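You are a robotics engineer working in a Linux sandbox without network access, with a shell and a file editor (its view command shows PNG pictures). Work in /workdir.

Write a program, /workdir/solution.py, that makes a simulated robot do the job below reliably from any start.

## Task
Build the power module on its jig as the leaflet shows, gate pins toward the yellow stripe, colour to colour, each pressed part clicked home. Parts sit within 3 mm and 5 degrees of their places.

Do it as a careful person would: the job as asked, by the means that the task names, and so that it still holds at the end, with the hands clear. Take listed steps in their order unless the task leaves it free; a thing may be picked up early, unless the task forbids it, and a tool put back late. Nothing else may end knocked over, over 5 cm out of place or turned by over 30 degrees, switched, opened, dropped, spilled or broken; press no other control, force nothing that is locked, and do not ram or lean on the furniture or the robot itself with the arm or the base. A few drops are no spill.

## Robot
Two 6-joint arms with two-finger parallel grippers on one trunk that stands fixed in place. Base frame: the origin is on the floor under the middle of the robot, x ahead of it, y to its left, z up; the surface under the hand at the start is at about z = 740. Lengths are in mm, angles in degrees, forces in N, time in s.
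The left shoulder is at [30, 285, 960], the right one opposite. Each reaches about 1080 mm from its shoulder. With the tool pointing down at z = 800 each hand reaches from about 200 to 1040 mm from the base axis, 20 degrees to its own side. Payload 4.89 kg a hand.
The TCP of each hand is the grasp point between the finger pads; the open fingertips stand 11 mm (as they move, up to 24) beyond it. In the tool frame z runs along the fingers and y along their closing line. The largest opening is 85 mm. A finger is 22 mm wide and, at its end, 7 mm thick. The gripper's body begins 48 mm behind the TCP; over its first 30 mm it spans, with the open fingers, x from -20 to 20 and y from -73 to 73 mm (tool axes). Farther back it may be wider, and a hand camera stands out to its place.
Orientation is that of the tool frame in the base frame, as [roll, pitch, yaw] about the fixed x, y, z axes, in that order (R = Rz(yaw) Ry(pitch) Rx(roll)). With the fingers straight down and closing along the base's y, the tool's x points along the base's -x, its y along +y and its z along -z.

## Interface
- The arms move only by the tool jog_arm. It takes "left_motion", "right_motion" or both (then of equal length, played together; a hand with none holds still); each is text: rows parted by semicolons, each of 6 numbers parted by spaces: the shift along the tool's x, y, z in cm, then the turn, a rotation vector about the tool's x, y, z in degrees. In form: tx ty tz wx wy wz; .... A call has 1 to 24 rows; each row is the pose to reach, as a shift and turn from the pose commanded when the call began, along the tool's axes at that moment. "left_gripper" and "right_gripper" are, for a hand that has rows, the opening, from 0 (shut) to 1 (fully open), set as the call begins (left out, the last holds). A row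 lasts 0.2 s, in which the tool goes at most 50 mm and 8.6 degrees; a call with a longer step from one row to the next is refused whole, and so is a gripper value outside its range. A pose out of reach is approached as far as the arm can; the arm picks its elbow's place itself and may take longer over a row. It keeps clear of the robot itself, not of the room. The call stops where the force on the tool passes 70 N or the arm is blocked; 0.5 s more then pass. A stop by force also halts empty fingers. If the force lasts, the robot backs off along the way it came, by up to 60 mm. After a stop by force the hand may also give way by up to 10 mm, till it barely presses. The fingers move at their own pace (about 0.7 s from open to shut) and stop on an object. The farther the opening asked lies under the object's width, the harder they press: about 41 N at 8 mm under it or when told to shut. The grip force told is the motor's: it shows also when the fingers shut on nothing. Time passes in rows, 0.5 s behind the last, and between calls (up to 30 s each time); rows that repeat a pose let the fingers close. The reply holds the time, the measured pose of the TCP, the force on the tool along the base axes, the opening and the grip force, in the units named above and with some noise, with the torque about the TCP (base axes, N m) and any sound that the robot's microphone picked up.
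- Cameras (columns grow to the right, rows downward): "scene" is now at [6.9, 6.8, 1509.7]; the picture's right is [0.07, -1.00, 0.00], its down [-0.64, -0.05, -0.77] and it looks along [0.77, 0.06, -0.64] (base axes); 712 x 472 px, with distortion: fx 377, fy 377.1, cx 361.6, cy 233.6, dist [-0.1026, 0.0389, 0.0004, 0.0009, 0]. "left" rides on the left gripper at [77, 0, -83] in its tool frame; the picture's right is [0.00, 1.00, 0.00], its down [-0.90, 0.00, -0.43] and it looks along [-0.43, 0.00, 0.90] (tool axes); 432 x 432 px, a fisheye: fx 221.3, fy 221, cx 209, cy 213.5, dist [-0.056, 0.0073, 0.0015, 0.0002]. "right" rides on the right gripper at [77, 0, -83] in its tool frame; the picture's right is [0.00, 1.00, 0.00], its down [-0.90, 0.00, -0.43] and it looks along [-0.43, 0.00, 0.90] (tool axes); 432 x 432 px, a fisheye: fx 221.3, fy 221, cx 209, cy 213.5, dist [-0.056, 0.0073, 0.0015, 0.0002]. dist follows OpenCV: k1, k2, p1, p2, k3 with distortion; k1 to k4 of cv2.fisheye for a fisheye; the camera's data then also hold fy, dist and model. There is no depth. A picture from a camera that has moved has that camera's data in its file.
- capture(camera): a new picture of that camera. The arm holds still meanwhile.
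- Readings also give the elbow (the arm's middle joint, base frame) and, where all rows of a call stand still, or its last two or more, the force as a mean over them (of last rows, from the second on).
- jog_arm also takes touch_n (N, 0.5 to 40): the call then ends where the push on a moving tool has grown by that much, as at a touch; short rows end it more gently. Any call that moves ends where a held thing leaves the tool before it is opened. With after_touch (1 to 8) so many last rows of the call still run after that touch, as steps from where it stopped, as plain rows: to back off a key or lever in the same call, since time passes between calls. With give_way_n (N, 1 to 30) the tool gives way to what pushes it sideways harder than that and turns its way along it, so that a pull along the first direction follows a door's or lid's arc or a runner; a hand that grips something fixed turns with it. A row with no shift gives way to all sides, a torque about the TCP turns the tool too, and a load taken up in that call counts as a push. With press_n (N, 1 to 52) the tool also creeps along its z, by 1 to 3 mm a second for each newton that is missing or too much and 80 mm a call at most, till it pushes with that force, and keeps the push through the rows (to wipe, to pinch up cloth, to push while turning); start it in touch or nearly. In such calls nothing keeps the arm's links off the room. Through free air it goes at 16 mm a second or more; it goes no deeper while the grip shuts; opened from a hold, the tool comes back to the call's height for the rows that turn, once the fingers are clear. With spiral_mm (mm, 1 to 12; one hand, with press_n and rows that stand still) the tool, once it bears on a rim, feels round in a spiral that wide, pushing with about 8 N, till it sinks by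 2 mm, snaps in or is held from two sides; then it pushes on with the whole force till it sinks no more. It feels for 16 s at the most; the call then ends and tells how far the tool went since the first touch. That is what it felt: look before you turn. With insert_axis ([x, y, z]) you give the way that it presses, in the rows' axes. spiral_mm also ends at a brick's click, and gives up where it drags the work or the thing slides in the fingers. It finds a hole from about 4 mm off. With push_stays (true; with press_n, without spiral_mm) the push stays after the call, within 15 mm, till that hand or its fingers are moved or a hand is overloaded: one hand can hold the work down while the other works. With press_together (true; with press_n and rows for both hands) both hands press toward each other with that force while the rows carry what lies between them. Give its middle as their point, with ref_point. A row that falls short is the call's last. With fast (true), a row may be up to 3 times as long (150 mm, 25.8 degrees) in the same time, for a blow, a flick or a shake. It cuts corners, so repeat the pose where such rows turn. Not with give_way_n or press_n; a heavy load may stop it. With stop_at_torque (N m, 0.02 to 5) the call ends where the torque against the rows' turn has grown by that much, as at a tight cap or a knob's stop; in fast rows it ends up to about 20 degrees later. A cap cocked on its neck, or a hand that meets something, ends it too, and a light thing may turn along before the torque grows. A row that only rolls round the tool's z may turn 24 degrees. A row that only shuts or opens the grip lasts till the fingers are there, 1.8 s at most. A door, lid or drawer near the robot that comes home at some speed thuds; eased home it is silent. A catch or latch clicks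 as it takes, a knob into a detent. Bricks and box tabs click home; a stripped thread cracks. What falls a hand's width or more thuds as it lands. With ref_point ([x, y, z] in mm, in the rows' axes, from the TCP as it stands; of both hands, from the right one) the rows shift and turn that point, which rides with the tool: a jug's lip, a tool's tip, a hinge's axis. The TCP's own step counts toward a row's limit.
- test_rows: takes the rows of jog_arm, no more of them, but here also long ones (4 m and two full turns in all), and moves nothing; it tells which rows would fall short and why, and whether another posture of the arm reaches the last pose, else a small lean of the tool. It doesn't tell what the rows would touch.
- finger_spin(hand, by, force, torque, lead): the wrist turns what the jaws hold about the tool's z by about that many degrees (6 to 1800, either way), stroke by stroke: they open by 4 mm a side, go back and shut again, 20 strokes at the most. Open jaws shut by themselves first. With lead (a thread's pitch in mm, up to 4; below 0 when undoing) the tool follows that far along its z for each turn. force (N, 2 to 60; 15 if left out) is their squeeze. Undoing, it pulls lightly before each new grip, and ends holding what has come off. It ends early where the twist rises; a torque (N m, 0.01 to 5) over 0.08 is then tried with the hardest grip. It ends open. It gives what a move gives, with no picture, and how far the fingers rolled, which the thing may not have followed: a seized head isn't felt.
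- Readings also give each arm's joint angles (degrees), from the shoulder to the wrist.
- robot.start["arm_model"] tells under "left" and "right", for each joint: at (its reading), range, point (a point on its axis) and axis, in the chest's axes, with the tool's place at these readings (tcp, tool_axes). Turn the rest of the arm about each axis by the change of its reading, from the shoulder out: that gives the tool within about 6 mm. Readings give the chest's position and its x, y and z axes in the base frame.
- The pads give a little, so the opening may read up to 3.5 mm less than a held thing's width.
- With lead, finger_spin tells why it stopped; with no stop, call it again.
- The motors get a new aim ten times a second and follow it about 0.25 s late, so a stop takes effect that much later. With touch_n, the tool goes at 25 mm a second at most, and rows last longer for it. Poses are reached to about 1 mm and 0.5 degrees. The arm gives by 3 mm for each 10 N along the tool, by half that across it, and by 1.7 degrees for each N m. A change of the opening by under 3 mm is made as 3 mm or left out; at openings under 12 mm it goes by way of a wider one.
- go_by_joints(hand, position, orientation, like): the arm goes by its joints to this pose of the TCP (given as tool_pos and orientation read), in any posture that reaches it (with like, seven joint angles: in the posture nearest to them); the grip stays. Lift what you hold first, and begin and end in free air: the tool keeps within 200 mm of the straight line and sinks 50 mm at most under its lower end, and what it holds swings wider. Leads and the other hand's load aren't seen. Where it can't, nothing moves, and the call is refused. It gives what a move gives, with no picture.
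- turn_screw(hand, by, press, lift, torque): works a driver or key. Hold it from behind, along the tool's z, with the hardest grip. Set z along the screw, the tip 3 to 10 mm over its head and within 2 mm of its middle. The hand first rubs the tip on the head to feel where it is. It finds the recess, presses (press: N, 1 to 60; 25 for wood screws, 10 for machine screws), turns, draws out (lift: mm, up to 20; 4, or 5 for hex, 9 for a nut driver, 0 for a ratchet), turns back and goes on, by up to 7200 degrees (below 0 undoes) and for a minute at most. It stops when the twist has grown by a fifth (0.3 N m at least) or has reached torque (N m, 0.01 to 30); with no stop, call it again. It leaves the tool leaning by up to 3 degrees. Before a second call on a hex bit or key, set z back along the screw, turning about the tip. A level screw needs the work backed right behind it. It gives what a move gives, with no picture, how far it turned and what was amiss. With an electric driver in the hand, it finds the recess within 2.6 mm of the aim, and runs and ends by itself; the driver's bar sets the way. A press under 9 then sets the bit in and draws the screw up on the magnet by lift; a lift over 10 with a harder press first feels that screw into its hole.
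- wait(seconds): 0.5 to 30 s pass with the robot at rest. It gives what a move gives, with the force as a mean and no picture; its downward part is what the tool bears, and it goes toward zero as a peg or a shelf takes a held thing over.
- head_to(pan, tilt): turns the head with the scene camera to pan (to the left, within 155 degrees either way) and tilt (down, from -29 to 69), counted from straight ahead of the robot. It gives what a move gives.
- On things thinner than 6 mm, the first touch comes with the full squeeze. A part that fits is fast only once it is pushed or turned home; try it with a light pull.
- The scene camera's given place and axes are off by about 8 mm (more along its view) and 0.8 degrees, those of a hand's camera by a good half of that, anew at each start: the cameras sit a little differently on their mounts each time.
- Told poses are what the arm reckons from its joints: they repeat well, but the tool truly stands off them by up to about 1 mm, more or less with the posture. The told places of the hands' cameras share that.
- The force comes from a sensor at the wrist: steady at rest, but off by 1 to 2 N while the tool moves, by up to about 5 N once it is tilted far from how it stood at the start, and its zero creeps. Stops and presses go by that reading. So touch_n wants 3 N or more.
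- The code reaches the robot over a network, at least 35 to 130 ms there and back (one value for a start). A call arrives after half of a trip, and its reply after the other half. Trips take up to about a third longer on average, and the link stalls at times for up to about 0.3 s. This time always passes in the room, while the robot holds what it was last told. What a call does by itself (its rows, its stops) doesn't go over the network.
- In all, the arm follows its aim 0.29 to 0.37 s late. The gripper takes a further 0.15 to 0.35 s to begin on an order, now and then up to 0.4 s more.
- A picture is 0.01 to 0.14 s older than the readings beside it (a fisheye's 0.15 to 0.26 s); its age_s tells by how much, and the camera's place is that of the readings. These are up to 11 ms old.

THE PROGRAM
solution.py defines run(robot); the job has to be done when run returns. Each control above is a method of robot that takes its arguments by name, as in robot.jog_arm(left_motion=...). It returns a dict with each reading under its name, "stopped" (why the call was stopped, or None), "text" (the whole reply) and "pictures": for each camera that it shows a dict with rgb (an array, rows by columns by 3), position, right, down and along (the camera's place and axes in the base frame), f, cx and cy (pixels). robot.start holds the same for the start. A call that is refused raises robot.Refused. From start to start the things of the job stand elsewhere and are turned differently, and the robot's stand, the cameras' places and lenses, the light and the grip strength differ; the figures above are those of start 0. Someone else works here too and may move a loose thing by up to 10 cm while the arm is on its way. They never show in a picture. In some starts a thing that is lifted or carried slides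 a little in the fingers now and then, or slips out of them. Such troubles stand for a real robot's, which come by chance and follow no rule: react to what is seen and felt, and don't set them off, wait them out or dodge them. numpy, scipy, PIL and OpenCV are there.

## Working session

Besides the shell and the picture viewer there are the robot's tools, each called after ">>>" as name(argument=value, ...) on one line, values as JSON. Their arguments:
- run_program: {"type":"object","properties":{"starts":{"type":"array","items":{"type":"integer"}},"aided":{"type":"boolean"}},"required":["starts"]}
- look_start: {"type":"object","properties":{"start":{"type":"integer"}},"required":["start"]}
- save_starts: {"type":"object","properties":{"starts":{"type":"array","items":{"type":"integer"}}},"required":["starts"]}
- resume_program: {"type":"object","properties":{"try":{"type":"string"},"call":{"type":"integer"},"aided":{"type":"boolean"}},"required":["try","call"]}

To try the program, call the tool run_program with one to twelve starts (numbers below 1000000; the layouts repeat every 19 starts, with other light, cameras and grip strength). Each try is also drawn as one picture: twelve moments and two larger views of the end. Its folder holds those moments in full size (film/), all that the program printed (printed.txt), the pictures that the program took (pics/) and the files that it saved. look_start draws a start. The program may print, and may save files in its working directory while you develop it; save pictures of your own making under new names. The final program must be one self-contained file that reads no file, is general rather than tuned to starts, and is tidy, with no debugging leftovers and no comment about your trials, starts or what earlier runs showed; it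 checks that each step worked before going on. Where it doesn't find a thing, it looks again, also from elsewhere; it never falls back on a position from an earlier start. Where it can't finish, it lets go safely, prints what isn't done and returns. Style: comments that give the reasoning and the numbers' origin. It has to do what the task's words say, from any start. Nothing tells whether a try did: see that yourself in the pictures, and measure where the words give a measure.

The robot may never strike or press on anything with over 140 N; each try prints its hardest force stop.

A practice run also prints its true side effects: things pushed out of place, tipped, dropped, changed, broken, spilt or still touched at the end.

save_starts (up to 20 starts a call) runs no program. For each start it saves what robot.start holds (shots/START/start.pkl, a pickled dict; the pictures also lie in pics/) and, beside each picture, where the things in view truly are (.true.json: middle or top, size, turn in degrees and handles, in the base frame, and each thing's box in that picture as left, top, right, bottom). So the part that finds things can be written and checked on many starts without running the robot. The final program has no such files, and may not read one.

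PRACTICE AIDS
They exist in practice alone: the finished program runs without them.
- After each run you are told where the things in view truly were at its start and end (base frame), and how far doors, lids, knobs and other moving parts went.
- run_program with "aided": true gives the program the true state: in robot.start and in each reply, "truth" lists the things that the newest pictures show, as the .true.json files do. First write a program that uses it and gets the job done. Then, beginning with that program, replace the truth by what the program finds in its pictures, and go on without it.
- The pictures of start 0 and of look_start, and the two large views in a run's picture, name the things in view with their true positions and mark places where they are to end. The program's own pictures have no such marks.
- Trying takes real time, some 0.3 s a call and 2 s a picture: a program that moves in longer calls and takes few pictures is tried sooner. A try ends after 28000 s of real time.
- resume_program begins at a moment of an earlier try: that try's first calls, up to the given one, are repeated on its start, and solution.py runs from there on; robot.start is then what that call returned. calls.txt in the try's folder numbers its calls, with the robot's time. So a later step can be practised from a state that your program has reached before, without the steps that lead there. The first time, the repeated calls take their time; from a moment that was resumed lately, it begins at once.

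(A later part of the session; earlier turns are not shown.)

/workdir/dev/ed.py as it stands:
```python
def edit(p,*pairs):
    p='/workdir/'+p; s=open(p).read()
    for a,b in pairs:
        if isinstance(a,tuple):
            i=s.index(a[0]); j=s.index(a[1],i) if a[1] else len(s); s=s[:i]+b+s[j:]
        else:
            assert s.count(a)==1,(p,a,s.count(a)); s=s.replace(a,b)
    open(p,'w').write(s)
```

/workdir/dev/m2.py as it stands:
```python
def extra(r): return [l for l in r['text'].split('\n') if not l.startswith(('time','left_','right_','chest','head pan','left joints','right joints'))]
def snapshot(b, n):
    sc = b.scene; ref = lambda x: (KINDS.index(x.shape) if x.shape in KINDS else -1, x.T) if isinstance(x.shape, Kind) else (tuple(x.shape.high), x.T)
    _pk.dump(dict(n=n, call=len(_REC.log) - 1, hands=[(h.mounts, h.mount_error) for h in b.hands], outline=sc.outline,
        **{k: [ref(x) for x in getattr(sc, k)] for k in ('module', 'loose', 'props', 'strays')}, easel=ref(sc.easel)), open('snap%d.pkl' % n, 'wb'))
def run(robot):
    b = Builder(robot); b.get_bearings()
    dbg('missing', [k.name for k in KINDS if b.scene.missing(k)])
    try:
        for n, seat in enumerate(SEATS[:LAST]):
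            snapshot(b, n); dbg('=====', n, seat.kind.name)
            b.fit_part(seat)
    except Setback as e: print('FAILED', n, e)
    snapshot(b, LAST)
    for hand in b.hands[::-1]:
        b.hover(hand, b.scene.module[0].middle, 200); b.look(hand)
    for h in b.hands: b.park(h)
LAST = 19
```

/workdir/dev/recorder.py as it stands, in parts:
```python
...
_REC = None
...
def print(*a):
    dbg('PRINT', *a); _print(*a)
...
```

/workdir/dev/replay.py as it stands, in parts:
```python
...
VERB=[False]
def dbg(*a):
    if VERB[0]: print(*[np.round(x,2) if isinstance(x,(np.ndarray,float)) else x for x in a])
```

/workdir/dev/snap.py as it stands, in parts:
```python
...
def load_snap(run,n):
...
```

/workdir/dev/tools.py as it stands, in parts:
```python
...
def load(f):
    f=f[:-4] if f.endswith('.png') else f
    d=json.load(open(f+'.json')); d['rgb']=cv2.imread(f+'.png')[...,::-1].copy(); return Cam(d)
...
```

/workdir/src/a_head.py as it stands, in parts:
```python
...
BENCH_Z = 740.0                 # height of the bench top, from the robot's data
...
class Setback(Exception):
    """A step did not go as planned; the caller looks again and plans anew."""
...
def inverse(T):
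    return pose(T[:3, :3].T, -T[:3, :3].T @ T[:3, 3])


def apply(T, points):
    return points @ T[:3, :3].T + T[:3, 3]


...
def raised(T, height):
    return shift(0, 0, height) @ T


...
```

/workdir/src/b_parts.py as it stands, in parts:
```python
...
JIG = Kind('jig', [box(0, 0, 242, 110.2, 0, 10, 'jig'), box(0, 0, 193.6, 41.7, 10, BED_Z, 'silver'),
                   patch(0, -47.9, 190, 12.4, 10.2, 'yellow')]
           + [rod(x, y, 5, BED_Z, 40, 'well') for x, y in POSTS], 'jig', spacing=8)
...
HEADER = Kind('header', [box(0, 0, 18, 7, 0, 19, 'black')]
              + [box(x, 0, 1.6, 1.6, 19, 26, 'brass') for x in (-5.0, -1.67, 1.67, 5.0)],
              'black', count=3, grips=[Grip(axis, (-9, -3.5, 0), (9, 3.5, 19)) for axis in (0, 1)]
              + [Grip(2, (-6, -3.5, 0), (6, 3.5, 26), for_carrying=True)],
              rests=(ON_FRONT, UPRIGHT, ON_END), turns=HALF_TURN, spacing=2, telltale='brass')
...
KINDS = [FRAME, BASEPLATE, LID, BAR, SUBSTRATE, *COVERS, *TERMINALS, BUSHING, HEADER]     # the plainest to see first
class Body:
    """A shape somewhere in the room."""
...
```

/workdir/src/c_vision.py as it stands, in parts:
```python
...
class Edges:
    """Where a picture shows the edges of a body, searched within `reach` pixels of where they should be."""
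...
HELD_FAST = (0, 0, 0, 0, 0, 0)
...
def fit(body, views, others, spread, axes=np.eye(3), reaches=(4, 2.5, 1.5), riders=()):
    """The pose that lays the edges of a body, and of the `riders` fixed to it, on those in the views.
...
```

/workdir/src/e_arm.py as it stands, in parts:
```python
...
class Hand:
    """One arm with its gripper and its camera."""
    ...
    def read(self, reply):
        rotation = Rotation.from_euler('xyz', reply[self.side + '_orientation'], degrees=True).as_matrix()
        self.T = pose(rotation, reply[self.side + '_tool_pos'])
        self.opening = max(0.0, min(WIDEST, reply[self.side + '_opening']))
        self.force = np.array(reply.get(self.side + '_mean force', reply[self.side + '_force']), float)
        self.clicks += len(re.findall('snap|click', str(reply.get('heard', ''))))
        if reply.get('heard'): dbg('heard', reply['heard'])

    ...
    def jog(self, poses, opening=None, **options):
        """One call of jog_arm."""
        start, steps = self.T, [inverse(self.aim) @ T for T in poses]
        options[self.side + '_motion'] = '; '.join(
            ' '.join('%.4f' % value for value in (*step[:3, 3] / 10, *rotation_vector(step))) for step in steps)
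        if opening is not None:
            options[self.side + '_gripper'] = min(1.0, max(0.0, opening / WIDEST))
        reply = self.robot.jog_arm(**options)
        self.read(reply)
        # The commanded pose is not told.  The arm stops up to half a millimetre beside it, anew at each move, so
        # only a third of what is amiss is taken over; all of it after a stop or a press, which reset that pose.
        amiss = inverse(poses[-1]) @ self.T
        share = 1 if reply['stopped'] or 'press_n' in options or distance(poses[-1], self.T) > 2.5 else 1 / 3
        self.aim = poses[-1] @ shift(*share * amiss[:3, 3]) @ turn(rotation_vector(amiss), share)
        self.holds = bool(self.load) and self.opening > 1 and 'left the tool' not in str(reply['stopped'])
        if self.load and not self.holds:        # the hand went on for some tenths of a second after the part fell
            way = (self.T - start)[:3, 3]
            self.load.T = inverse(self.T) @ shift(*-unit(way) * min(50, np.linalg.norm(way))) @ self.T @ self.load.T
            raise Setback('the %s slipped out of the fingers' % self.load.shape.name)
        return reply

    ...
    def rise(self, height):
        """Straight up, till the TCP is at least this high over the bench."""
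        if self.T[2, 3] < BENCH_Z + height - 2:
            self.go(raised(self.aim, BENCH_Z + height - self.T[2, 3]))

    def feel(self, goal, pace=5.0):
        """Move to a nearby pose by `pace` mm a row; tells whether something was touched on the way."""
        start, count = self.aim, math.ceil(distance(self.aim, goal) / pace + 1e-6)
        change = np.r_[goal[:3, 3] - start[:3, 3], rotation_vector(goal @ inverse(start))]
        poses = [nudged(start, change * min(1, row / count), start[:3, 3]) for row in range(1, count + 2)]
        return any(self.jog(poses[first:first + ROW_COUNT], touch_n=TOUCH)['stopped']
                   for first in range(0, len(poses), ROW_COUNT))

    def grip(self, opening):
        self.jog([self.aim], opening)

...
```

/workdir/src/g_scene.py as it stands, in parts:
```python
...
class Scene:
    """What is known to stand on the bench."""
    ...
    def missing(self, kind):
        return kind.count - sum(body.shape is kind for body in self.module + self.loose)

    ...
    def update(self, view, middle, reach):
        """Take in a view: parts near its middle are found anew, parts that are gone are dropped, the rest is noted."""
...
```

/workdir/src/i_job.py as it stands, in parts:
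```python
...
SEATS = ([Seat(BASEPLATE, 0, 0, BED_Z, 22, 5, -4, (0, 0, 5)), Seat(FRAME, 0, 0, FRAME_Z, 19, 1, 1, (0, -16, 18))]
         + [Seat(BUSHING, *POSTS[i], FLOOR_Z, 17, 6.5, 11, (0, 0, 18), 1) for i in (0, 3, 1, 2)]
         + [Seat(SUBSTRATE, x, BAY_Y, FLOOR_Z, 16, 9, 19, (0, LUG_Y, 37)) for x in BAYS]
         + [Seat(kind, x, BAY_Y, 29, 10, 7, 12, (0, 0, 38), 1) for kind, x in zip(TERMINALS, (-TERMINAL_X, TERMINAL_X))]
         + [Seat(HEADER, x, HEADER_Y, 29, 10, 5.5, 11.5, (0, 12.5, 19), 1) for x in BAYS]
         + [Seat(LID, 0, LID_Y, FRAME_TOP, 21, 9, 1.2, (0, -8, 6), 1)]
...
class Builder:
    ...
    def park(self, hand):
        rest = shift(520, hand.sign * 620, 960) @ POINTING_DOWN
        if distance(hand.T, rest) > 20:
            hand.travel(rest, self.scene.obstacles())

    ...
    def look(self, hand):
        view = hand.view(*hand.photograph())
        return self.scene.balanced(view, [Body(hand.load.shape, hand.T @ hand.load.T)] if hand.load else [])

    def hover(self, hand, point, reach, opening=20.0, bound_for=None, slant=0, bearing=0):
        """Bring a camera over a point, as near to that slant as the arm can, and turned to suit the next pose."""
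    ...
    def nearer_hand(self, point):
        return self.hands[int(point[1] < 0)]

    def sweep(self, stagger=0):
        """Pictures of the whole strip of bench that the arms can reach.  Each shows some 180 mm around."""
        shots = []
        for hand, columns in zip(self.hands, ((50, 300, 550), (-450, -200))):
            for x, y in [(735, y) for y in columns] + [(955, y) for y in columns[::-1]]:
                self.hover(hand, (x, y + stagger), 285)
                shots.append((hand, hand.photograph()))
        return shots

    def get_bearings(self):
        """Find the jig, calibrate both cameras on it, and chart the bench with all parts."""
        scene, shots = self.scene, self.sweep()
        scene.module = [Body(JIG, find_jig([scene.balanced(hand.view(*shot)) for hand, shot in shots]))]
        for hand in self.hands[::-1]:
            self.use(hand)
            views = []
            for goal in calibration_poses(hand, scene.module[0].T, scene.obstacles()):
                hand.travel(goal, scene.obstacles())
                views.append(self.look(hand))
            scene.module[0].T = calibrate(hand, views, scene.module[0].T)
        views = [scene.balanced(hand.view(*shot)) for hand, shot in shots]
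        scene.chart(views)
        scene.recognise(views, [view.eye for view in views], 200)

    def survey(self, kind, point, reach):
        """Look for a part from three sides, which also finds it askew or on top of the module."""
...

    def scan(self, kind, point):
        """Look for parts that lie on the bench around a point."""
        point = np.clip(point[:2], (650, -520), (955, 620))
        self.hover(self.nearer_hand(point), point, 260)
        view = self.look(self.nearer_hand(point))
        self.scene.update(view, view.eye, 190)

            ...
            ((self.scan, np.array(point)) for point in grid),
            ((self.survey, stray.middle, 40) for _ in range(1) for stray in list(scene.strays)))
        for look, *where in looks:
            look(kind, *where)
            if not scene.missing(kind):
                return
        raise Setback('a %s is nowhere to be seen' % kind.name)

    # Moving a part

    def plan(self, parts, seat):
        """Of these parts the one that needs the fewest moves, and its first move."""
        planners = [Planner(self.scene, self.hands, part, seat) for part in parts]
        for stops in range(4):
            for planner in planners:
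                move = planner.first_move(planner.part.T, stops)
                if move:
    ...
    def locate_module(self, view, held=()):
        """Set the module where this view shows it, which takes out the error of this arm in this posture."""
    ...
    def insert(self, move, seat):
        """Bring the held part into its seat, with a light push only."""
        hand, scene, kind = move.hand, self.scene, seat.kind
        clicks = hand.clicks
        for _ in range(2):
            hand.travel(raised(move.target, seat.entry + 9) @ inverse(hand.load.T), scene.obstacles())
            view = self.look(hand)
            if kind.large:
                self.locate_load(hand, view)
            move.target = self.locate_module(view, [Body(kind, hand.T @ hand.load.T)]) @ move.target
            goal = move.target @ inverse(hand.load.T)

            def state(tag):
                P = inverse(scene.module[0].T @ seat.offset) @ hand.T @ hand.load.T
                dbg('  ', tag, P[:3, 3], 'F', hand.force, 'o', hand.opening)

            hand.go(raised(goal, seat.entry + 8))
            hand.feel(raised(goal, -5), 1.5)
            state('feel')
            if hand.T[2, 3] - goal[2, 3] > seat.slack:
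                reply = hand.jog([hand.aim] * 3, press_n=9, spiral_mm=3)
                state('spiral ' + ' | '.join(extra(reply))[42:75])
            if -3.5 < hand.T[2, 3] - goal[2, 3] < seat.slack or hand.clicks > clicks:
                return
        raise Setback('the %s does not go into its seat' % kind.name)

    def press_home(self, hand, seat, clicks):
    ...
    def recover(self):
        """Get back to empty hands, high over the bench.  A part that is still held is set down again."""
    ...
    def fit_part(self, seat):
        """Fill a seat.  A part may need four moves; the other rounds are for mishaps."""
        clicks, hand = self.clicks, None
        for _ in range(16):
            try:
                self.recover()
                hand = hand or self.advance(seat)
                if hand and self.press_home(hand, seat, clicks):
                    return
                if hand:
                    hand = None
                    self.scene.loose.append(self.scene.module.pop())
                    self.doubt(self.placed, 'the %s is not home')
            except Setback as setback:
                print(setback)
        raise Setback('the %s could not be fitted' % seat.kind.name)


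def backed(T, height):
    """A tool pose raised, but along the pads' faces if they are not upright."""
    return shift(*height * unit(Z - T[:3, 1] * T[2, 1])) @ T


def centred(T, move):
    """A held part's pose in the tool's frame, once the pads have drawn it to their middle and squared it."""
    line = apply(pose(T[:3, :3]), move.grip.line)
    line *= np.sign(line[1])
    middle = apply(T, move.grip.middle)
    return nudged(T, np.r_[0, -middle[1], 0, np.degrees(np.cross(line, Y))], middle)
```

```bash
cd /workdir; python - <<'E'
exec(open('dev/ed.py').read())
edit('src/i_job.py',
(("    def scan(","    # Moving a part"),'''    def scan(self, point):
        """Look for parts that lie on the bench around a point."""
        point = np.clip(point[:2], (650, -520), (955, 620))
        self.hover(self.nearer_hand(point), point, 260)
        view = self.look(self.nearer_hand(point))
        self.scene.update(view, view.eye, 190)

    def search(self, kind):
        """Look for a missing part: where it was lost, on the module, all over the bench, then at what is odd."""
        scene = self.scene
        hints, scene.hints = scene.hints[::-1], []

        def visit(points, reach=None):
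            for point in points:
                with contextlib.suppress(Setback):
                    if scene.missing(kind):
                        self.survey(kind, point, reach) if reach else self.scan(point)

        visit(hints)
        visit(hints, 110)
        visit([hint[:2] + step for hint in hints for step in ((-70, 70), (-70, -70))])
        visit([scene.module[0].middle], 130)
        visit([(x, y + stagger) for stagger in (0, 125) for y in range(-450, 551, 250) for x in (735, 955)])
        visit([stray.middle for stray in scene.strays], 40)
        if scene.missing(kind):
            raise Setback('a %s is nowhere to be seen' % kind.name)

'''),
(("    def get_bearings(","        scene.module = [Body(JIG"),'''    def get_bearings(self, stagger):
        """Find the jig, calibrate both cameras on it, and chart the bench with all parts."""
        scene, shots = self.scene, self.sweep(stagger)
'''),
("def sweep(self, stagger=0):","def sweep(self, stagger):"),
("""        raise Setback('the %s does not go into its seat' % kind.name)
""","""        scene.misses.append(self.source @ move.grasp)
        raise Setback('the %s does not go into its seat' % kind.name)
"""),
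("""        raise Setback('the %s could not be fitted' % seat.kind.name)

""","""        raise Setback('the %s could not be fitted' % seat.kind.name)

    def begin(self):
        for stagger in (0, 70, -70):
            try:
                return self.get_bearings(stagger)
            except Setback as setback:
                print(setback)
                self.recover()
        raise Setback('the jig was not found')

    def review(self):
        \"\"\"A last look at the module: the names of the parts in plain sight that do not show as they should.\"\"\"
        module, hand = self.scene.module, self.nearer_hand(self.scene.module[0].middle)
        self.hover(hand, module[0].middle, 220)
        view = self.look(hand)
        self.locate_module(view)
        dbg('review', np.array([(Edges(view, part, module, 2.5).expected, fit(part, [view], module, HELD_FAST, reaches=(2.5,))[1]) for part in module[1:]]).T)
        return [part.shape.name for part in module[1:] if Edges(view, part, module, 2.5).expected > 30
                and fit(part, [view], module, HELD_FAST, reaches=(2.5,))[1] < 0.3]

    def withdraw(self):
        \"\"\"Leave the work with empty hands.  A part that cannot be put back is lowered till it rests on something.\"\"\"
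        with contextlib.suppress(Setback):
            self.recover()
        for hand in self.hands:
            with contextlib.suppress(Setback):
                if hand.load:
                    hand.load = None
                    hand.feel(raised(hand.aim, BENCH_Z - hand.T[2, 3]))
                    hand.grip(hand.opening + 8)
                hand.rise(130)
                self.park(hand)

"""),
)
s=open('src/i_job.py').read()
s+='''

def run(robot):
    builder, to_do = Builder(robot), list(SEATS)
    try:
        builder.begin()
        while to_do:
            builder.fit_part(to_do[0])
            to_do.pop(0)
        amiss = builder.review()
        print('The module is built.' if not amiss else 'Fitted, but not seen in place: ' + ', '.join(amiss))
    except Setback as setback:
        print('Stopped: %s. Not fitted: %s' % (setback, ', '.join(seat.kind.name for seat in to_do) or 'nothing'))
    finally:
        builder.withdraw()
'''
open('src/i_job.py','w').write(s)
edit('src/e_arm.py',
("        reply = self.robot.jog_arm(**options)\n","""        try:
            reply = self.robot.jog_arm(**options)
        except self.robot.Refused as refusal:
            raise Setback('a move was refused: %s' % refusal) from None
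"""))
open('dev/m2.py','w').write('''def extra(r): return [l for l in r['text'].split('\\n') if not l.startswith(('time','left_','right_','chest','head pan','left joints','right joints'))]
def snapshot(b, n):
    sc = b.scene; ref = lambda x: (KINDS.index(x.shape) if x.shape in KINDS else -1, x.T) if isinstance(x.shape, Kind) else (tuple(x.shape.high), x.T)
    _pk.dump(dict(n=n, call=len(_REC.log) - 1, hands=[(h.mounts, h.mount_error) for h in b.hands], outline=sc.outline,
        **{k: [ref(x) for x in getattr(sc, k)] for k in ('module', 'loose', 'props', 'strays')}, easel=ref(sc.easel)), open('snap%s.pkl' % n, 'wb'))
_fit_part, _locate = Builder.fit_part, Scene.locate
_B = []
def _fp(b, seat):
    n = SEATS.index(seat); _B[:] = [b, n]
    if n == 0: dbg('missing', [k.name for k in KINDS if b.scene.missing(k)])
    snapshot(b, n); dbg('=====', n, seat.kind.name); _fit_part(b, seat)
def _lo(sc, kind, views, middle, reach):
    n = len(_REC.log) - 1; snapshot(_B[0], 'L%d' % n); dbg('survey', KINDS.index(kind), len(views), middle, reach)
    return _locate(sc, kind, views, middle, reach)
Builder.fit_part, Scene.locate = _fp, _lo
''')
open('dev/drop.py','w').write('''_follow, _ST = Hand.follow, {}
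def _fo(hand, poses, opening=None):
    if hand.load and _B:
        b, n = _B
        if 'rng' not in _ST: _ST['rng'] = np.random.default_rng(int(abs(b.scene.module[0].T[0, 3]) * 1e6) % 100000)
        rng = _ST['rng']
        if n not in _ST: _ST[n] = rng.choice(['none', 'over', 'low', 'any'], p=PROB(n))
        mids = apply(inverse(b.scene.module[0].T), np.array([apply(T @ hand.load.T, hand.load.shape.middle) for T in poses]))
        over = np.flatnonzero((np.abs(mids[:, 0]) < 125) & (np.abs(mids[:, 1]) < 62)); k = None
        if _ST[n] == 'over' and len(over) and len(poses) > 2: k = max(0, rng.choice(over) - 2)
        elif _ST[n] in ('low', 'over') and len(over) and len(poses) == 1: k = 0
        elif _ST[n] == 'any' and rng.random() < 0.5: k = rng.integers(len(poses))
        if k is not None:
            mode, _ST[n] = _ST[n], 'none'
            if k: _follow(hand, poses[:k], opening)
            load, hand.load = hand.load, None
            hand.jog((list(poses[k:k + 3]) + [poses[-1]] * 3)[:3] if k + 3 > len(poses) else poses[k:k + 3], min(85, hand.opening + 9))
            hand.load, hand.holds = load, False
            dbg('INJECT', mode, mids[min(k + 2, len(mids) - 1)])
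            raise Setback('dropped %s on purpose' % load.shape.name)
    _follow(hand, poses, opening)
Hand.follow = _fo
PROB = lambda n: (0.7, 0.2, 0.03, 0.07) if n < 2 else (0.45, 0.4, 0.07, 0.08)
''')
E
dev/build.sh dev/m2.py; cat > /tmp/s2.py <<'E'
exec(open('/workdir/dev/snap.py').read()); VERB[0]=True
F,b=load_snap('016_start9',13); sc=b.scene
t=time.process_time()
part,m=b.plan([x for x in sc.loose if x.shape is HEADER],SEATS[13]); print(time.process_time()-t, m.merit)
part.T=m.target
part,m=b.plan([part],SEATS[13]); print(time.process_time()-t)
E
python /tmp/s2.py
```

```text
2021 solution.py
plan drag right [1045.31 -216.43  743.5 ] [-36.77 -36.77   0.  ] 30.0
0.2210651039999999 -1.0630934371238259
plan header stops 2 right w 26.0 lean 15.0 15.0 to [ 705.5  -100.74  743.5 ] merit 1.92 110
0.76351308
```

>>> run_program(starts=[7,9,10,12,15,19,5,6,8,13,17,18])

```text
start 7: the program ran to its end; ended at 1307 s after 696 calls; force stops 0; side effects: none; picture: runs/017_start7/film.png
truly, at the start (base frame, mm): module baseplate middle [943.0, 335.0, 754.0], turned -92.0 degrees; case frame middle [780.0, 362.0, 749.0], turned 81.0 degrees; die substrate middle [647.0, 469.0, 758.0], turned -175.0 degrees; die substrate middle [941.0, 180.0, 758.0], turned -65.0 degrees; die substrate middle [915.0, 75.0, 758.0], turned -5.0 degrees; corner bushing middle [752.0, 185.0, 747.0], turned 68.0 degrees; corner bushing middle [946.0, 19.0, 747.0], turned -102.0 degrees; corner bushing middle [699.0, -18.0, 747.0], turned 111.0 degrees; corner bushing middle [675.0, -229.0, 747.0], turned 35.0 degrees; gate pin header middle [856.0, -277.0, 743.0], turned 56.0 degrees; gate pin header middle [703.0, 103.0, 743.0], turned 129.0 degrees; gate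 pin header middle [851.0, -122.0, 743.0], turned -73.0 degrees; red supply terminal middle [694.0, -100.0, 759.0], turned -117.0 degrees; blue supply terminal middle [851.0, -199.0, 759.0], turned -126.0 degrees; module lid middle [957.0, -199.0, 755.0], turned -121.0 degrees; orange lug cover middle [894.0, -64.0, 745.0], turned -25.0 degrees
truly, at the end (base frame, mm): case frame middle [820.0, 50.0, 770.0], turned -90.0 degrees; corner bushing middle [836.0, -38.0, 772.0], turned -36.0 degrees; corner bushing middle [836.0, 138.0, 772.0], turned -60.0 degrees; corner bushing middle [804.0, -38.0, 772.0], turned 148.0 degrees; corner bushing middle [804.0, 138.0, 772.0], turned -120.0 degrees; gate pin header middle [797.0, 8.0, 782.0], turned -90.0 degrees; gate pin header middle [797.0, 50.0, 782.0], turned -90.0 degrees; gate pin header middle [797.0, 92.0, 782.0], turned -90.0 degrees; red supply terminal middle [825.0, 118.0, 788.0], turned 90.0 degrees; blue supply terminal middle [825.0, -18.0, 788.0], turned 89.0 degrees; module lid middle [826.0, 50.0, 782.0], turned -90.0 degrees; orange lug cover middle [835.0, 92.0, 795.0], turned -90.0 degrees; green lug cover middle [835.0, 50.0, 795.0], turned 90.0 degrees; yellow lug cover middle [834.0, 8.0, 795.0], turned -90.0 degrees; shorting bar middle [797.0, 50.0, 794.0], turned 89.0 degrees
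the orange cover slipped out of the fingers
the left arm stopped on its way: stopped in row 2 (left hand): the held thing left the tool; the commanded pose is now the measured one
the green cover slipped out of the fingers
the shorting bar is not in the fingers as it was taken
The module is built.

start 9: the program ran to its end; ended at 996 s after 559 calls; force stops 0; side effects: none; picture: runs/017_start9/film.png
truly, at the start (base frame, mm): module baseplate middle [928.0, 373.0, 754.0], turned -61.0 degrees; case frame middle [760.0, 313.0, 749.0], turned -80.0 degrees; die substrate middle [669.0, 277.0, 758.0], turned 15.0 degrees; die substrate middle [930.0, 521.0, 758.0], turned -161.0 degrees; die substrate middle [734.0, 82.0, 758.0], turned 14.0 degrees; corner bushing middle [699.0, -38.0, 747.0], turned 131.0 degrees; corner bushing middle [652.0, 404.0, 747.0], turned 89.0 degrees; corner bushing middle [861.0, 222.0, 747.0], turned -105.0 degrees; corner bushing middle [639.0, 9.0, 747.0], turned 89.0 degrees; gate pin header middle [660.0, 194.0, 743.0], turned 51.0 degrees; gate pin header middle [1045.0, -216.0, 743.0], turned -7.0 degrees; gate pin header middle [703.0, 24.0, 743.0], turned -92.0 degrees; red supply terminal middle [660.0, -113.0, 759.0], turned -78.0 degrees; blue supply terminal middle [800.0, -79.0, 759.0], turned -74.0 degrees; module lid middle [926.0, -215.0, 755.0], turned -92.0 degrees; orange lug cover middle [862.0, -155.0, 745.0], turned -162.0 degrees
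truly, at the end (base frame, mm): case frame middle [820.0, 50.0, 770.0], turned -90.0 degrees; die substrate middle [825.0, 50.0, 781.0], turned -90.0 degrees; die substrate middle [825.0, 92.0, 781.0], turned -90.0 degrees; die substrate middle [825.0, 8.0, 781.0], turned -90.0 degrees; corner bushing middle [836.0, 138.0, 772.0], turned 52.0 degrees; corner bushing middle [836.0, -38.0, 772.0], turned 12.0 degrees; corner bushing middle [804.0, 138.0, 772.0], turned -2.0 degrees; corner bushing middle [804.0, -38.0, 772.0], turned 22.0 degrees; gate pin header middle [797.0, 50.0, 782.0], turned -90.0 degrees; gate pin header middle [1042.0, -217.0, 743.0], turned 6.0 degrees; gate pin header middle [797.0, 92.0, 782.0], turned 90.0 degrees; red supply terminal middle [825.0, 118.0, 788.0], turned 90.0 degrees; blue supply terminal middle [824.0, -18.0, 788.0], turned 90.0 degrees; module lid middle [926.0, -215.0, 755.0], turned -92.0 degrees; orange lug cover middle [862.0, -155.0, 745.0], turned -162.0 degrees; green lug cover middle [791.0, -147.0, 745.0], turned 79.0 degrees
the substrate is no longer where it was
the fingertips missed the header
the fingertips missed the header
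the fingertips missed the header
the header is no longer where it was
the header is no longer where it was
the fingertips missed the header
the header is no longer where it was
the header is no longer where it was
the header is no longer where it was
the header is no longer where it was
Stopped: the header could not be fitted. Not fitted: header, lid, orange cover, green cover, yellow cover, shorting bar

start 10: the program ran to its end; ended at 1485 s after 746 calls; force stops 0; side effects: none; picture: runs/017_start10/film.png
truly, at the start (base frame, mm): module baseplate middle [957.0, 349.0, 754.0], turned -97.0 degrees; case frame middle [858.0, 353.0, 749.0], turned -84.0 degrees; die substrate middle [687.0, 439.0, 758.0], turned 47.0 degrees; die substrate middle [697.0, 368.0, 758.0], turned -115.0 degrees; die substrate middle [740.0, 254.0, 758.0], turned 2.0 degrees; corner bushing middle [676.0, 257.0, 747.0], turned 178.0 degrees; corner bushing middle [751.0, 103.0, 747.0], turned 49.0 degrees; corner bushing middle [798.0, 105.0, 747.0], turned 36.0 degrees; corner bushing middle [831.0, -290.0, 747.0], turned 33.0 degrees; gate pin header middle [961.0, 102.0, 743.0], turned -75.0 degrees; gate pin header middle [948.0, -419.0, 743.0], turned 169.0 degrees; gate pin header middle [786.0, 9.0, 743.0], turned 62.0 degrees; red supply terminal middle [940.0, -95.0, 759.0], turned -78.0 degrees; blue supply terminal middle [879.0, -162.0, 759.0], turned -112.0 degrees; module lid middle [1007.0, -254.0, 755.0], turned -101.0 degrees; orange lug cover middle [936.0, -166.0, 745.0], turned -20.0 degrees
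truly, at the end (base frame, mm): case frame middle [871.0, 50.0, 770.0], turned -90.0 degrees; corner bushing middle [855.0, -38.0, 772.0], turned -34.0 degrees; corner bushing middle [887.0, 138.0, 772.0], turned -32.0 degrees; corner bushing middle [887.0, -38.0, 772.0], turned 33.0 degrees; corner bushing middle [855.0, 138.0, 772.0], turned -128.0 degrees; gate pin header middle [848.0, 8.0, 782.0], turned -90.0 degrees; gate pin header middle [848.0, 92.0, 782.0], turned 90.0 degrees; gate pin header middle [848.0, 50.0, 782.0], turned -90.0 degrees; red supply terminal middle [875.0, 118.0, 788.0], turned 90.0 degrees; blue supply terminal middle [875.0, -18.0, 788.0], turned 91.0 degrees; module lid middle [877.0, 50.0, 782.0], turned -90.0 degrees; orange lug cover middle [885.0, 92.0, 795.0], turned -90.0 degrees; green lug cover middle [885.0, 50.0, 795.0], turned 90.0 degrees; yellow lug cover middle [885.0, 8.0, 795.0], turned -90.0 degrees; shorting bar middle [848.0, 50.0, 794.0], turned -90.0 degrees
the blue terminal slipped out of the fingers
the fingers did not get hold of the header as they should
the lid does not lie as it seemed to
the lid slipped out of the fingers
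the green cover slipped out of the fingers
The module is built.

start 12: the program ran to its end; ended at 1528 s after 808 calls; force stops 0; side effects: none; picture: runs/017_start12/film.png
truly, at the start (base frame, mm): module baseplate middle [971.0, 393.0, 754.0], turned -103.0 degrees; case frame middle [842.0, 417.0, 749.0], turned -90.0 degrees; die substrate middle [751.0, 403.0, 758.0], turned 114.0 degrees; die substrate middle [914.0, 563.0, 758.0], turned 136.0 degrees; die substrate middle [776.0, 248.0, 758.0], turned -127.0 degrees; corner bushing middle [729.0, 326.0, 747.0], turned 130.0 degrees; corner bushing middle [681.0, 473.0, 747.0], turned -101.0 degrees; corner bushing middle [704.0, -140.0, 747.0], turned -173.0 degrees; gate pin header middle [839.0, -188.0, 743.0], turned -6.0 degrees; gate pin header middle [665.0, -30.0, 743.0], turned 102.0 degrees; gate pin header middle [722.0, -238.0, 743.0], turned 138.0 degrees; red supply terminal middle [880.0, -62.0, 759.0], turned -71.0 degrees; blue supply terminal middle [792.0, -61.0, 759.0], turned -84.0 degrees; module lid middle [982.0, -152.0, 755.0], turned -76.0 degrees; orange lug cover middle [849.0, -262.0, 745.0], turned 62.0 degrees; green lug cover middle [803.0, -97.0, 745.0], turned 97.0 degrees
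truly, at the end (base frame, mm): case frame middle [870.0, 149.0, 770.0], turned -90.0 degrees; corner bushing middle [886.0, 237.0, 772.0], turned -83.0 degrees; corner bushing middle [886.0, 61.0, 772.0], turned -178.0 degrees; corner bushing middle [854.0, 237.0, 772.0], turned 61.0 degrees; corner bushing middle [854.0, 61.0, 772.0], turned 54.0 degrees; gate pin header middle [847.0, 149.0, 782.0], turned -90.0 degrees; gate pin header middle [847.0, 107.0, 782.0], turned -90.0 degrees; gate pin header middle [847.0, 191.0, 782.0], turned -90.0 degrees; red supply terminal middle [875.0, 217.0, 788.0], turned 91.0 degrees; blue supply terminal middle [875.0, 81.0, 788.0], turned 90.0 degrees; module lid middle [876.0, 149.0, 782.0], turned -90.0 degrees; orange lug cover middle [885.0, 191.0, 795.0], turned 90.0 degrees; green lug cover middle [885.0, 149.0, 795.0], turned -91.0 degrees; yellow lug cover middle [885.0, 107.0, 795.0], turned 90.0 degrees; shorting bar middle [847.0, 149.0, 794.0], turned -90.0 degrees
the fingers did not get hold of the header as they should
the fingers did not get hold of the lid as they should
the fingers did not get hold of the lid as they should
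the fingers did not get hold of the lid as they should
the shorting bar is not home
The module is built.

start 15: the program ran to its end; ended at 791 s after 393 calls; force stops 0; side effects: none; picture: runs/017_start15/film.png
truly, at the start (base frame, mm): module baseplate middle [935.0, 269.0, 754.0], turned -90.0 degrees; case frame middle [802.0, 231.0, 749.0], turned 45.0 degrees; die substrate middle [659.0, 190.0, 758.0], turned 78.0 degrees; die substrate middle [895.0, 52.0, 758.0], turned 0.0 degrees; die substrate middle [714.0, 391.0, 758.0], turned -31.0 degrees; corner bushing middle [789.0, 90.0, 747.0], turned 128.0 degrees; corner bushing middle [704.0, 63.0, 747.0], turned 59.0 degrees; corner bushing middle [906.0, -208.0, 747.0], turned 142.0 degrees; corner bushing middle [683.0, -383.0, 747.0], turned -162.0 degrees; gate pin header middle [743.0, -88.0, 743.0], turned -38.0 degrees; gate pin header middle [662.0, -198.0, 743.0], turned 123.0 degrees; gate pin header middle [633.0, -337.0, 743.0], turned -21.0 degrees; red supply terminal middle [890.0, -133.0, 759.0], turned -117.0 degrees; blue supply terminal middle [665.0, -247.0, 759.0], turned -123.0 degrees; module lid middle [837.0, -348.0, 755.0], turned -111.0 degrees; orange lug cover middle [743.0, -431.0, 745.0], turned 137.0 degrees
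truly, at the end (base frame, mm): module baseplate middle [820.0, -50.0, 760.0], turned 90.0 degrees; case frame middle [820.0, -51.0, 770.0], turned -90.0 degrees; die substrate middle [659.0, 190.0, 758.0], turned 78.0 degrees; die substrate middle [895.0, 52.0, 758.0], turned 0.0 degrees; die substrate middle [714.0, 391.0, 758.0], turned -31.0 degrees; corner bushing middle [836.0, 37.0, 772.0], turned -11.0 degrees; corner bushing middle [713.0, 115.0, 749.0], turned -144.0 degrees; corner bushing middle [804.0, 37.0, 772.0], turned 24.0 degrees; corner bushing middle [804.0, -139.0, 772.0], turned 112.0 degrees; gate pin header middle [743.0, -88.0, 743.0], turned -38.0 degrees; gate pin header middle [662.0, -198.0, 743.0], turned 123.0 degrees; gate pin header middle [633.0, -337.0, 743.0], turned -21.0 degrees; red supply terminal middle [890.0, -133.0, 759.0], turned -117.0 degrees; blue supply terminal middle [665.0, -247.0, 759.0], turned -123.0 degrees; module lid middle [837.0, -348.0, 755.0], turned -111.0 degrees; orange lug cover middle [743.0, -431.0, 745.0], turned 137.0 degrees
the bushing does not lie as it seemed to
the bushing does not lie as it seemed to
the bushing does not lie as it seemed to
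Stopped: the bushing could not be fitted. Not fitted: bushing, substrate, substrate, substrate, red terminal, blue terminal, header, header, header, lid, orange cover, green cover, yellow cover, shorting bar

start 19: the program did not end by itself; ended at 417 s after 198 calls; force stops 0; side effects: none; picture: runs/017_start19/film.png
truly, at the start (base frame, mm): module baseplate middle [913.0, 290.0, 754.0], turned -87.0 degrees; case frame middle [813.0, 197.0, 749.0], turned 96.0 degrees; die substrate middle [683.0, 438.0, 758.0], turned 170.0 degrees; die substrate middle [722.0, 284.0, 758.0], turned -38.0 degrees; die substrate middle [668.0, -7.0, 758.0], turned 166.0 degrees; corner bushing middle [751.0, -63.0, 747.0], turned -153.0 degrees; corner bushing middle [686.0, -175.0, 747.0], turned -27.0 degrees; gate pin header middle [935.0, -116.0, 743.0], turned 177.0 degrees; gate pin header middle [627.0, -441.0, 743.0], turned -7.0 degrees; gate pin header middle [880.0, -478.0, 743.0], turned 52.0 degrees; red supply terminal middle [789.0, -199.0, 759.0], turned -102.0 degrees; blue supply terminal middle [698.0, -300.0, 759.0], turned -75.0 degrees; module lid middle [890.0, -351.0, 755.0], turned -126.0 degrees; orange lug cover middle [690.0, -240.0, 745.0], turned -156.0 degrees; green lug cover middle [907.0, -163.0, 745.0], turned 105.0 degrees; yellow lug cover middle [871.0, -250.0, 745.0], turned 134.0 degrees
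truly, at the end (base frame, mm): module baseplate middle [820.0, -50.0, 760.0], turned 90.0 degrees; case frame middle [821.0, -50.0, 770.0], turned -90.0 degrees; die substrate middle [683.0, 438.0, 758.0], turned 170.0 degrees; die substrate middle [722.0, 284.0, 758.0], turned -38.0 degrees; die substrate middle [668.0, -7.0, 758.0], turned 166.0 degrees; corner bushing middle [777.0, -123.0, 759.0], turned -30.0 degrees; corner bushing middle [836.0, 38.0, 772.0], turned -52.0 degrees; corner bushing middle [976.0, 1.0, 747.0], turned 111.0 degrees; corner bushing middle [978.0, -259.0, 747.0], turned 71.0 degrees; gate pin header middle [935.0, -116.0, 743.0], turned 177.0 degrees; gate pin header middle [627.0, -441.0, 743.0], turned -7.0 degrees; gate pin header middle [880.0, -478.0, 743.0], turned 52.0 degrees; red supply terminal middle [789.0, -199.0, 759.0], turned -102.0 degrees; blue supply terminal middle [698.0, -300.0, 759.0], turned -75.0 degrees; module lid middle [890.0, -351.0, 755.0], turned -126.0 degrees; orange lug cover middle [690.0, -240.0, 745.0], turned -156.0 degrees
the bushing slipped out of the fingers

start 5: the program ran to its end; ended at 1307 s after 673 calls; force stops 0; side effects: none; picture: runs/017_start5/film.png
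truly, at the start (base frame, mm): module baseplate middle [873.0, 336.0, 754.0], turned -88.0 degrees; case frame middle [787.0, 311.0, 749.0], turned -96.0 degrees; die substrate middle [810.0, 479.0, 758.0], turned 173.0 degrees; die substrate middle [735.0, 487.0, 758.0], turned -86.0 degrees; die substrate middle [689.0, -80.0, 758.0], turned 78.0 degrees; corner bushing middle [835.0, 180.0, 747.0], turned 115.0 degrees; corner bushing middle [914.0, 90.0, 747.0], turned -46.0 degrees; corner bushing middle [697.0, 306.0, 747.0], turned -144.0 degrees; corner bushing middle [631.0, 95.0, 747.0], turned 44.0 degrees; gate pin header middle [941.0, 30.0, 743.0], turned 147.0 degrees; gate pin header middle [704.0, -234.0, 743.0], turned 79.0 degrees; gate pin header middle [941.0, -242.0, 743.0], turned -71.0 degrees; red supply terminal middle [749.0, -99.0, 759.0], turned -129.0 degrees; blue supply terminal middle [667.0, -130.0, 759.0], turned -88.0 degrees; module lid middle [863.0, -282.0, 755.0], turned -85.0 degrees; orange lug cover middle [845.0, -130.0, 745.0], turned -38.0 degrees
truly, at the end (base frame, mm): case frame middle [821.0, 49.0, 770.0], turned -90.0 degrees; corner bushing middle [837.0, -39.0, 772.0], turned 96.0 degrees; corner bushing middle [805.0, 137.0, 772.0], turned 53.0 degrees; corner bushing middle [837.0, 137.0, 772.0], turned 52.0 degrees; corner bushing middle [805.0, -39.0, 772.0], turned 37.0 degrees; gate pin header middle [798.0, 7.0, 782.0], turned -90.0 degrees; gate pin header middle [798.0, 49.0, 782.0], turned -90.0 degrees; gate pin header middle [798.0, 91.0, 782.0], turned -90.0 degrees; red supply terminal middle [825.0, 117.0, 788.0], turned 90.0 degrees; blue supply terminal middle [825.0, -19.0, 788.0],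 turned 90.0 degrees; module lid middle [827.0, 49.0, 782.0], turned -90.0 degrees; orange lug cover middle [835.0, 91.0, 795.0], turned -90.0 degrees; green lug cover middle [835.0, 49.0, 795.0], turned 90.0 degrees; yellow lug cover middle [835.0, 7.0, 795.0], turned -90.0 degrees; shorting bar middle [798.0, 49.0, 794.0], turned -90.0 degrees
the fingers did not get hold of the bushing as they should
The module is built.

start 6: the program ran to its end; ended at 2355 s after 1094 calls; force stops 0; side effects: none; picture: runs/017_start6/film.png
truly, at the start (base frame, mm): module baseplate middle [901.0, 368.0, 754.0], turned -107.0 degrees; case frame middle [800.0, 390.0, 749.0], turned -90.0 degrees; die substrate middle [773.0, 554.0, 758.0], turned 138.0 degrees; die substrate middle [929.0, 127.0, 758.0], turned -76.0 degrees; die substrate middle [651.0, 354.0, 758.0], turned 13.0 degrees; corner bushing middle [743.0, 39.0, 747.0], turned 13.0 degrees; corner bushing middle [680.0, -178.0, 747.0], turned -24.0 degrees; corner bushing middle [738.0, 300.0, 747.0], turned 148.0 degrees; corner bushing middle [678.0, -7.0, 747.0], turned -113.0 degrees; gate pin header middle [726.0, 189.0, 743.0], turned -88.0 degrees; gate pin header middle [738.0, -253.0, 743.0], turned 150.0 degrees; gate pin header middle [694.0, -101.0, 743.0], turned 146.0 degrees; red supply terminal middle [789.0, -114.0, 759.0], turned -114.0 degrees; blue supply terminal middle [779.0, -59.0, 759.0], turned -62.0 degrees; module lid middle [909.0, -65.0, 755.0], turned -95.0 degrees; orange lug cover middle [844.0, -88.0, 745.0], turned -71.0 degrees
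truly, at the end (base frame, mm): case frame middle [819.0, 100.0, 770.0], turned -90.0 degrees; corner bushing middle [835.0, 12.0, 772.0], turned 17.0 degrees; corner bushing middle [803.0, 12.0, 772.0], turned -35.0 degrees; corner bushing middle [803.0, 188.0, 772.0], turned -47.0 degrees; gate pin header middle [796.0, 58.0, 782.0], turned -90.0 degrees; gate pin header middle [796.0, 142.0, 782.0], turned 90.0 degrees; gate pin header middle [796.0, 100.0, 782.0], turned -90.0 degrees; red supply terminal middle [824.0, 168.0, 788.0], turned 90.0 degrees; blue supply terminal middle [824.0, 32.0, 788.0], turned 90.0 degrees; module lid middle [825.0, 100.0, 782.0], turned -90.0 degrees; orange lug cover middle [834.0, 142.0, 795.0], turned 91.0 degrees; green lug cover middle [834.0, 100.0, 795.0], turned -90.0 degrees; yellow lug cover middle [834.0, 58.0, 795.0], turned 90.0 degrees; shorting bar middle [704.0, -109.0, 745.0], turned 96.0 degrees
the lid does not lie as it seemed to
the shorting bar is not home
the shorting bar does not go into its seat
the shorting bar does not go into its seat
the shorting bar is not in the fingers as it was taken
the shorting bar does not go into its seat
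the shorting bar does not go into its seat
the shorting bar does not go into its seat
the shorting bar does not go into its seat
the shorting bar does not go into its seat
the shorting bar does not go into its seat
the shorting bar does not go into its seat
the shorting bar does not go into its seat
the shorting bar does not go into its seat
the shorting bar does not go into its seat
the shorting bar does not go into its seat
Stopped: the shorting bar could not be fitted. Not fitted: shorting bar

start 8: the program ran to its end; ended at 1289 s after 700 calls; force stops 0; side effects: none; picture: runs/017_start8/film.png
truly, at the start (base frame, mm): module baseplate middle [915.0, 438.0, 754.0], turned -91.0 degrees; case frame middle [824.0, 410.0, 749.0], turned -93.0 degrees; die substrate middle [716.0, 568.0, 758.0], turned 134.0 degrees; die substrate middle [740.0, 488.0, 758.0], turned -48.0 degrees; die substrate middle [787.0, 219.0, 758.0], turned -7.0 degrees; corner bushing middle [954.0, 22.0, 747.0], turned -168.0 degrees; corner bushing middle [715.0, 264.0, 747.0], turned 164.0 degrees; corner bushing middle [732.0, 138.0, 747.0], turned 166.0 degrees; corner bushing middle [879.0, -49.0, 747.0], turned 142.0 degrees; gate pin header middle [779.0, -110.0, 743.0], turned 92.0 degrees; gate pin header middle [759.0, 15.0, 743.0], turned -60.0 degrees; gate pin header middle [832.0, -142.0, 743.0], turned 61.0 degrees; red supply terminal middle [823.0, -93.0, 759.0], turned -82.0 degrees; blue supply terminal middle [772.0, -162.0, 759.0], turned -65.0 degrees; module lid middle [907.0, -202.0, 755.0], turned -87.0 degrees; orange lug cover middle [726.0, -157.0, 745.0], turned 49.0 degrees
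truly, at the end (base frame, mm): case frame middle [871.0, 100.0, 770.0], turned -90.0 degrees; corner bushing middle [855.0, 12.0, 772.0], turned -17.0 degrees; corner bushing middle [887.0, 188.0, 772.0], turned -11.0 degrees; corner bushing middle [855.0, 188.0, 772.0], turned -38.0 degrees; corner bushing middle [887.0, 12.0, 772.0], turned 31.0 degrees; gate pin header middle [848.0, 58.0, 782.0], turned -90.0 degrees; gate pin header middle [848.0, 142.0, 782.0], turned -90.0 degrees; gate pin header middle [848.0, 100.0, 782.0], turned -90.0 degrees; red supply terminal middle [875.0, 168.0, 788.0], turned -90.0 degrees; blue supply terminal middle [875.0, 32.0, 788.0], turned -90.0 degrees; module lid middle [877.0, 100.0, 782.0], turned -90.0 degrees; orange lug cover middle [885.0, 142.0, 795.0], turned -90.0 degrees; green lug cover middle [885.0, 100.0, 795.0], turned -90.0 degrees; yellow lug cover middle [885.0, 58.0, 795.0], turned 90.0 degrees; shorting bar middle [848.0, 100.0, 794.0], turned -90.0 degrees
the lid does not lie as it seemed to
The module is built.

start 13: the program ran to its end; ended at 1302 s after 701 calls; force stops 0; side effects: none; picture: runs/017_start13/film.png
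truly, at the start (base frame, mm): module baseplate middle [918.0, 299.0, 754.0], turned -99.0 degrees; case frame middle [818.0, 365.0, 749.0], turned -94.0 degrees; die substrate middle [732.0, 125.0, 758.0], turned -85.0 degrees; die substrate middle [715.0, 202.0, 758.0], turned -105.0 degrees; die substrate middle [695.0, 365.0, 758.0], turned 167.0 degrees; corner bushing middle [729.0, 46.0, 747.0], turned 62.0 degrees; corner bushing middle [959.0, 41.0, 747.0], turned 31.0 degrees; corner bushing middle [909.0, -142.0, 747.0], turned 45.0 degrees; gate pin header middle [977.0, -88.0, 743.0], turned 35.0 degrees; gate pin header middle [782.0, -92.0, 743.0], turned -49.0 degrees; gate pin header middle [861.0, -102.0, 743.0], turned 33.0 degrees; red supply terminal middle [710.0, -168.0, 759.0], turned -54.0 degrees; blue supply terminal middle [750.0, -160.0, 759.0], turned -64.0 degrees; module lid middle [867.0, -232.0, 755.0], turned -50.0 degrees; orange lug cover middle [659.0, -1.0, 745.0], turned 107.0 degrees; green lug cover middle [963.0, -2.0, 745.0], turned 57.0 degrees
truly, at the end (base frame, mm): case frame middle [820.0, 50.0, 770.0], turned -90.0 degrees; corner bushing middle [836.0, 138.0, 772.0], turned 17.0 degrees; corner bushing middle [804.0, 138.0, 772.0], turned -39.0 degrees; corner bushing middle [836.0, -38.0, 772.0], turned 5.0 degrees; corner bushing middle [804.0, -38.0, 772.0], turned 59.0 degrees; gate pin header middle [797.0, 8.0, 782.0], turned -91.0 degrees; gate pin header middle [797.0, 92.0, 782.0], turned -90.0 degrees; gate pin header middle [797.0, 50.0, 782.0], turned -90.0 degrees; red supply terminal middle [824.0, 118.0, 788.0], turned 90.0 degrees; blue supply terminal middle [824.0, -18.0, 788.0], turned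 90.0 degrees; module lid middle [826.0, 50.0, 782.0], turned -90.0 degrees; orange lug cover middle [834.0, 92.0, 795.0], turned -90.0 degrees; green lug cover middle [834.0, 50.0, 795.0], turned -90.0 degrees; yellow lug cover middle [834.0, 8.0, 795.0], turned -90.0 degrees; shorting bar middle [797.0, 50.0, 794.0], turned -90.0 degrees
The module is built.

start 17: the program ran to its end; ended at 1473 s after 745 calls; force stops 0; side effects: none; picture: runs/017_start17/film.png
truly, at the start (base frame, mm): module baseplate middle [930.0, 376.0, 754.0], turned -88.0 degrees; case frame middle [828.0, 377.0, 749.0], turned 87.0 degrees; die substrate middle [671.0, 447.0, 758.0], turned 104.0 degrees; die substrate middle [712.0, 116.0, 758.0], turned 167.0 degrees; die substrate middle [928.0, 64.0, 758.0], turned 15.0 degrees; corner bushing middle [657.0, 145.0, 747.0], turned -116.0 degrees; corner bushing middle [753.0, 50.0, 747.0], turned -160.0 degrees; corner bushing middle [850.0, -157.0, 747.0], turned -87.0 degrees; corner bushing middle [929.0, -320.0, 747.0], turned -12.0 degrees; gate pin header middle [966.0, -4.0, 743.0], turned 7.0 degrees; gate pin header middle [723.0, -154.0, 743.0], turned -50.0 degrees; gate pin header middle [783.0, -305.0, 743.0], turned 13.0 degrees; red supply terminal middle [814.0, -103.0, 759.0], turned -121.0 degrees; blue supply terminal middle [760.0, -79.0, 759.0], turned -79.0 degrees; module lid middle [998.0, -205.0, 755.0], turned -73.0 degrees; orange lug cover middle [678.0, 13.0, 745.0], turned -78.0 degrees
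truly, at the end (base frame, mm): case frame middle [820.0, 49.0, 770.0], turned -90.0 degrees; corner bushing middle [804.0, -39.0, 772.0], turned -24.0 degrees; corner bushing middle [836.0, -39.0, 772.0], turned 66.0 degrees; corner bushing middle [836.0, 137.0, 772.0], turned 125.0 degrees; corner bushing middle [804.0, 137.0, 772.0], turned 170.0 degrees; gate pin header middle [797.0, 7.0, 782.0], turned -90.0 degrees; gate pin header middle [797.0, 49.0, 782.0], turned -90.0 degrees; gate pin header middle [797.0, 91.0, 782.0], turned -90.0 degrees; red supply terminal middle [824.0, 117.0, 788.0], turned -89.0 degrees; blue supply terminal middle [824.0, -19.0, 788.0], turned 90.0 degrees; module lid middle [826.0, 49.0, 782.0], turned -90.0 degrees; orange lug cover middle [834.0, 91.0, 795.0], turned 90.0 degrees; green lug cover middle [834.0, 49.0, 795.0], turned -90.0 degrees; yellow lug cover middle [834.0, 7.0, 795.0], turned 90.0 degrees; shorting bar middle [797.0, 49.0, 794.0], turned -90.0 degrees
the fingers did not get hold of the lid as they should
the fingers did not get hold of the lid as they should
the fingers did not get hold of the lid as they should
The module is built.

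start 18: the program ran to its end; ended at 1346 s after 702 calls; force stops 0; side effects: none; picture: runs/017_start18/film.png
truly, at the start (base frame, mm): module baseplate middle [982.0, 324.0, 754.0], turned -80.0 degrees; case frame middle [884.0, 387.0, 749.0], turned -88.0 degrees; die substrate middle [822.0, 227.0, 758.0], turned 166.0 degrees; die substrate middle [731.0, 198.0, 758.0], turned 140.0 degrees; die substrate middle [728.0, 275.0, 758.0], turned -126.0 degrees; corner bushing middle [811.0, 416.0, 747.0], turned 12.0 degrees; corner bushing middle [712.0, 32.0, 747.0], turned 126.0 degrees; corner bushing middle [778.0, 85.0, 747.0], turned -110.0 degrees; gate pin header middle [736.0, 104.0, 743.0], turned -51.0 degrees; gate pin header middle [810.0, -236.0, 743.0], turned 177.0 degrees; gate pin header middle [767.0, -222.0, 743.0], turned 93.0 degrees; red supply terminal middle [724.0, -100.0, 759.0], turned -54.0 degrees; blue supply terminal middle [825.0, -79.0, 759.0], turned -70.0 degrees; module lid middle [894.0, -188.0, 755.0], turned -84.0 degrees; orange lug cover middle [799.0, -292.0, 745.0], turned -71.0 degrees; green lug cover middle [703.0, -310.0, 745.0], turned 64.0 degrees
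truly, at the end (base frame, mm): module baseplate middle [870.0, 50.0, 760.0], turned 90.0 degrees; case frame middle [871.0, 50.0, 770.0], turned -90.0 degrees; corner bushing middle [855.0, 138.0, 772.0], turned 157.0 degrees; corner bushing middle [887.0, -38.0, 772.0], turned 56.0 degrees; corner bushing middle [887.0, 138.0, 772.0], turned 116.0 degrees; corner bushing middle [855.0, -38.0, 772.0], turned 58.0 degrees; gate pin header middle [848.0, 50.0, 782.0], turned -90.0 degrees; gate pin header middle [848.0, 92.0, 782.0], turned 90.0 degrees; gate pin header middle [848.0, 8.0, 782.0], turned 90.0 degrees; red supply terminal middle [875.0, 118.0, 788.0], turned 90.0 degrees; blue supply terminal middle [875.0, -18.0, 788.0], turned -90.0 degrees; module lid middle [877.0, 50.0, 782.0], turned -90.0 degrees; orange lug cover middle [885.0, 92.0, 795.0], turned -90.0 degrees; green lug cover middle [885.0, 50.0, 795.0], turned -90.0 degrees; yellow lug cover middle [885.0, 8.0, 795.0], turned 90.0 degrees; shorting bar middle [848.0, 50.0, 794.0], turned -90.0 degrees
the blue terminal is no longer where it was
no way was found to take the lid
The module is built.
```

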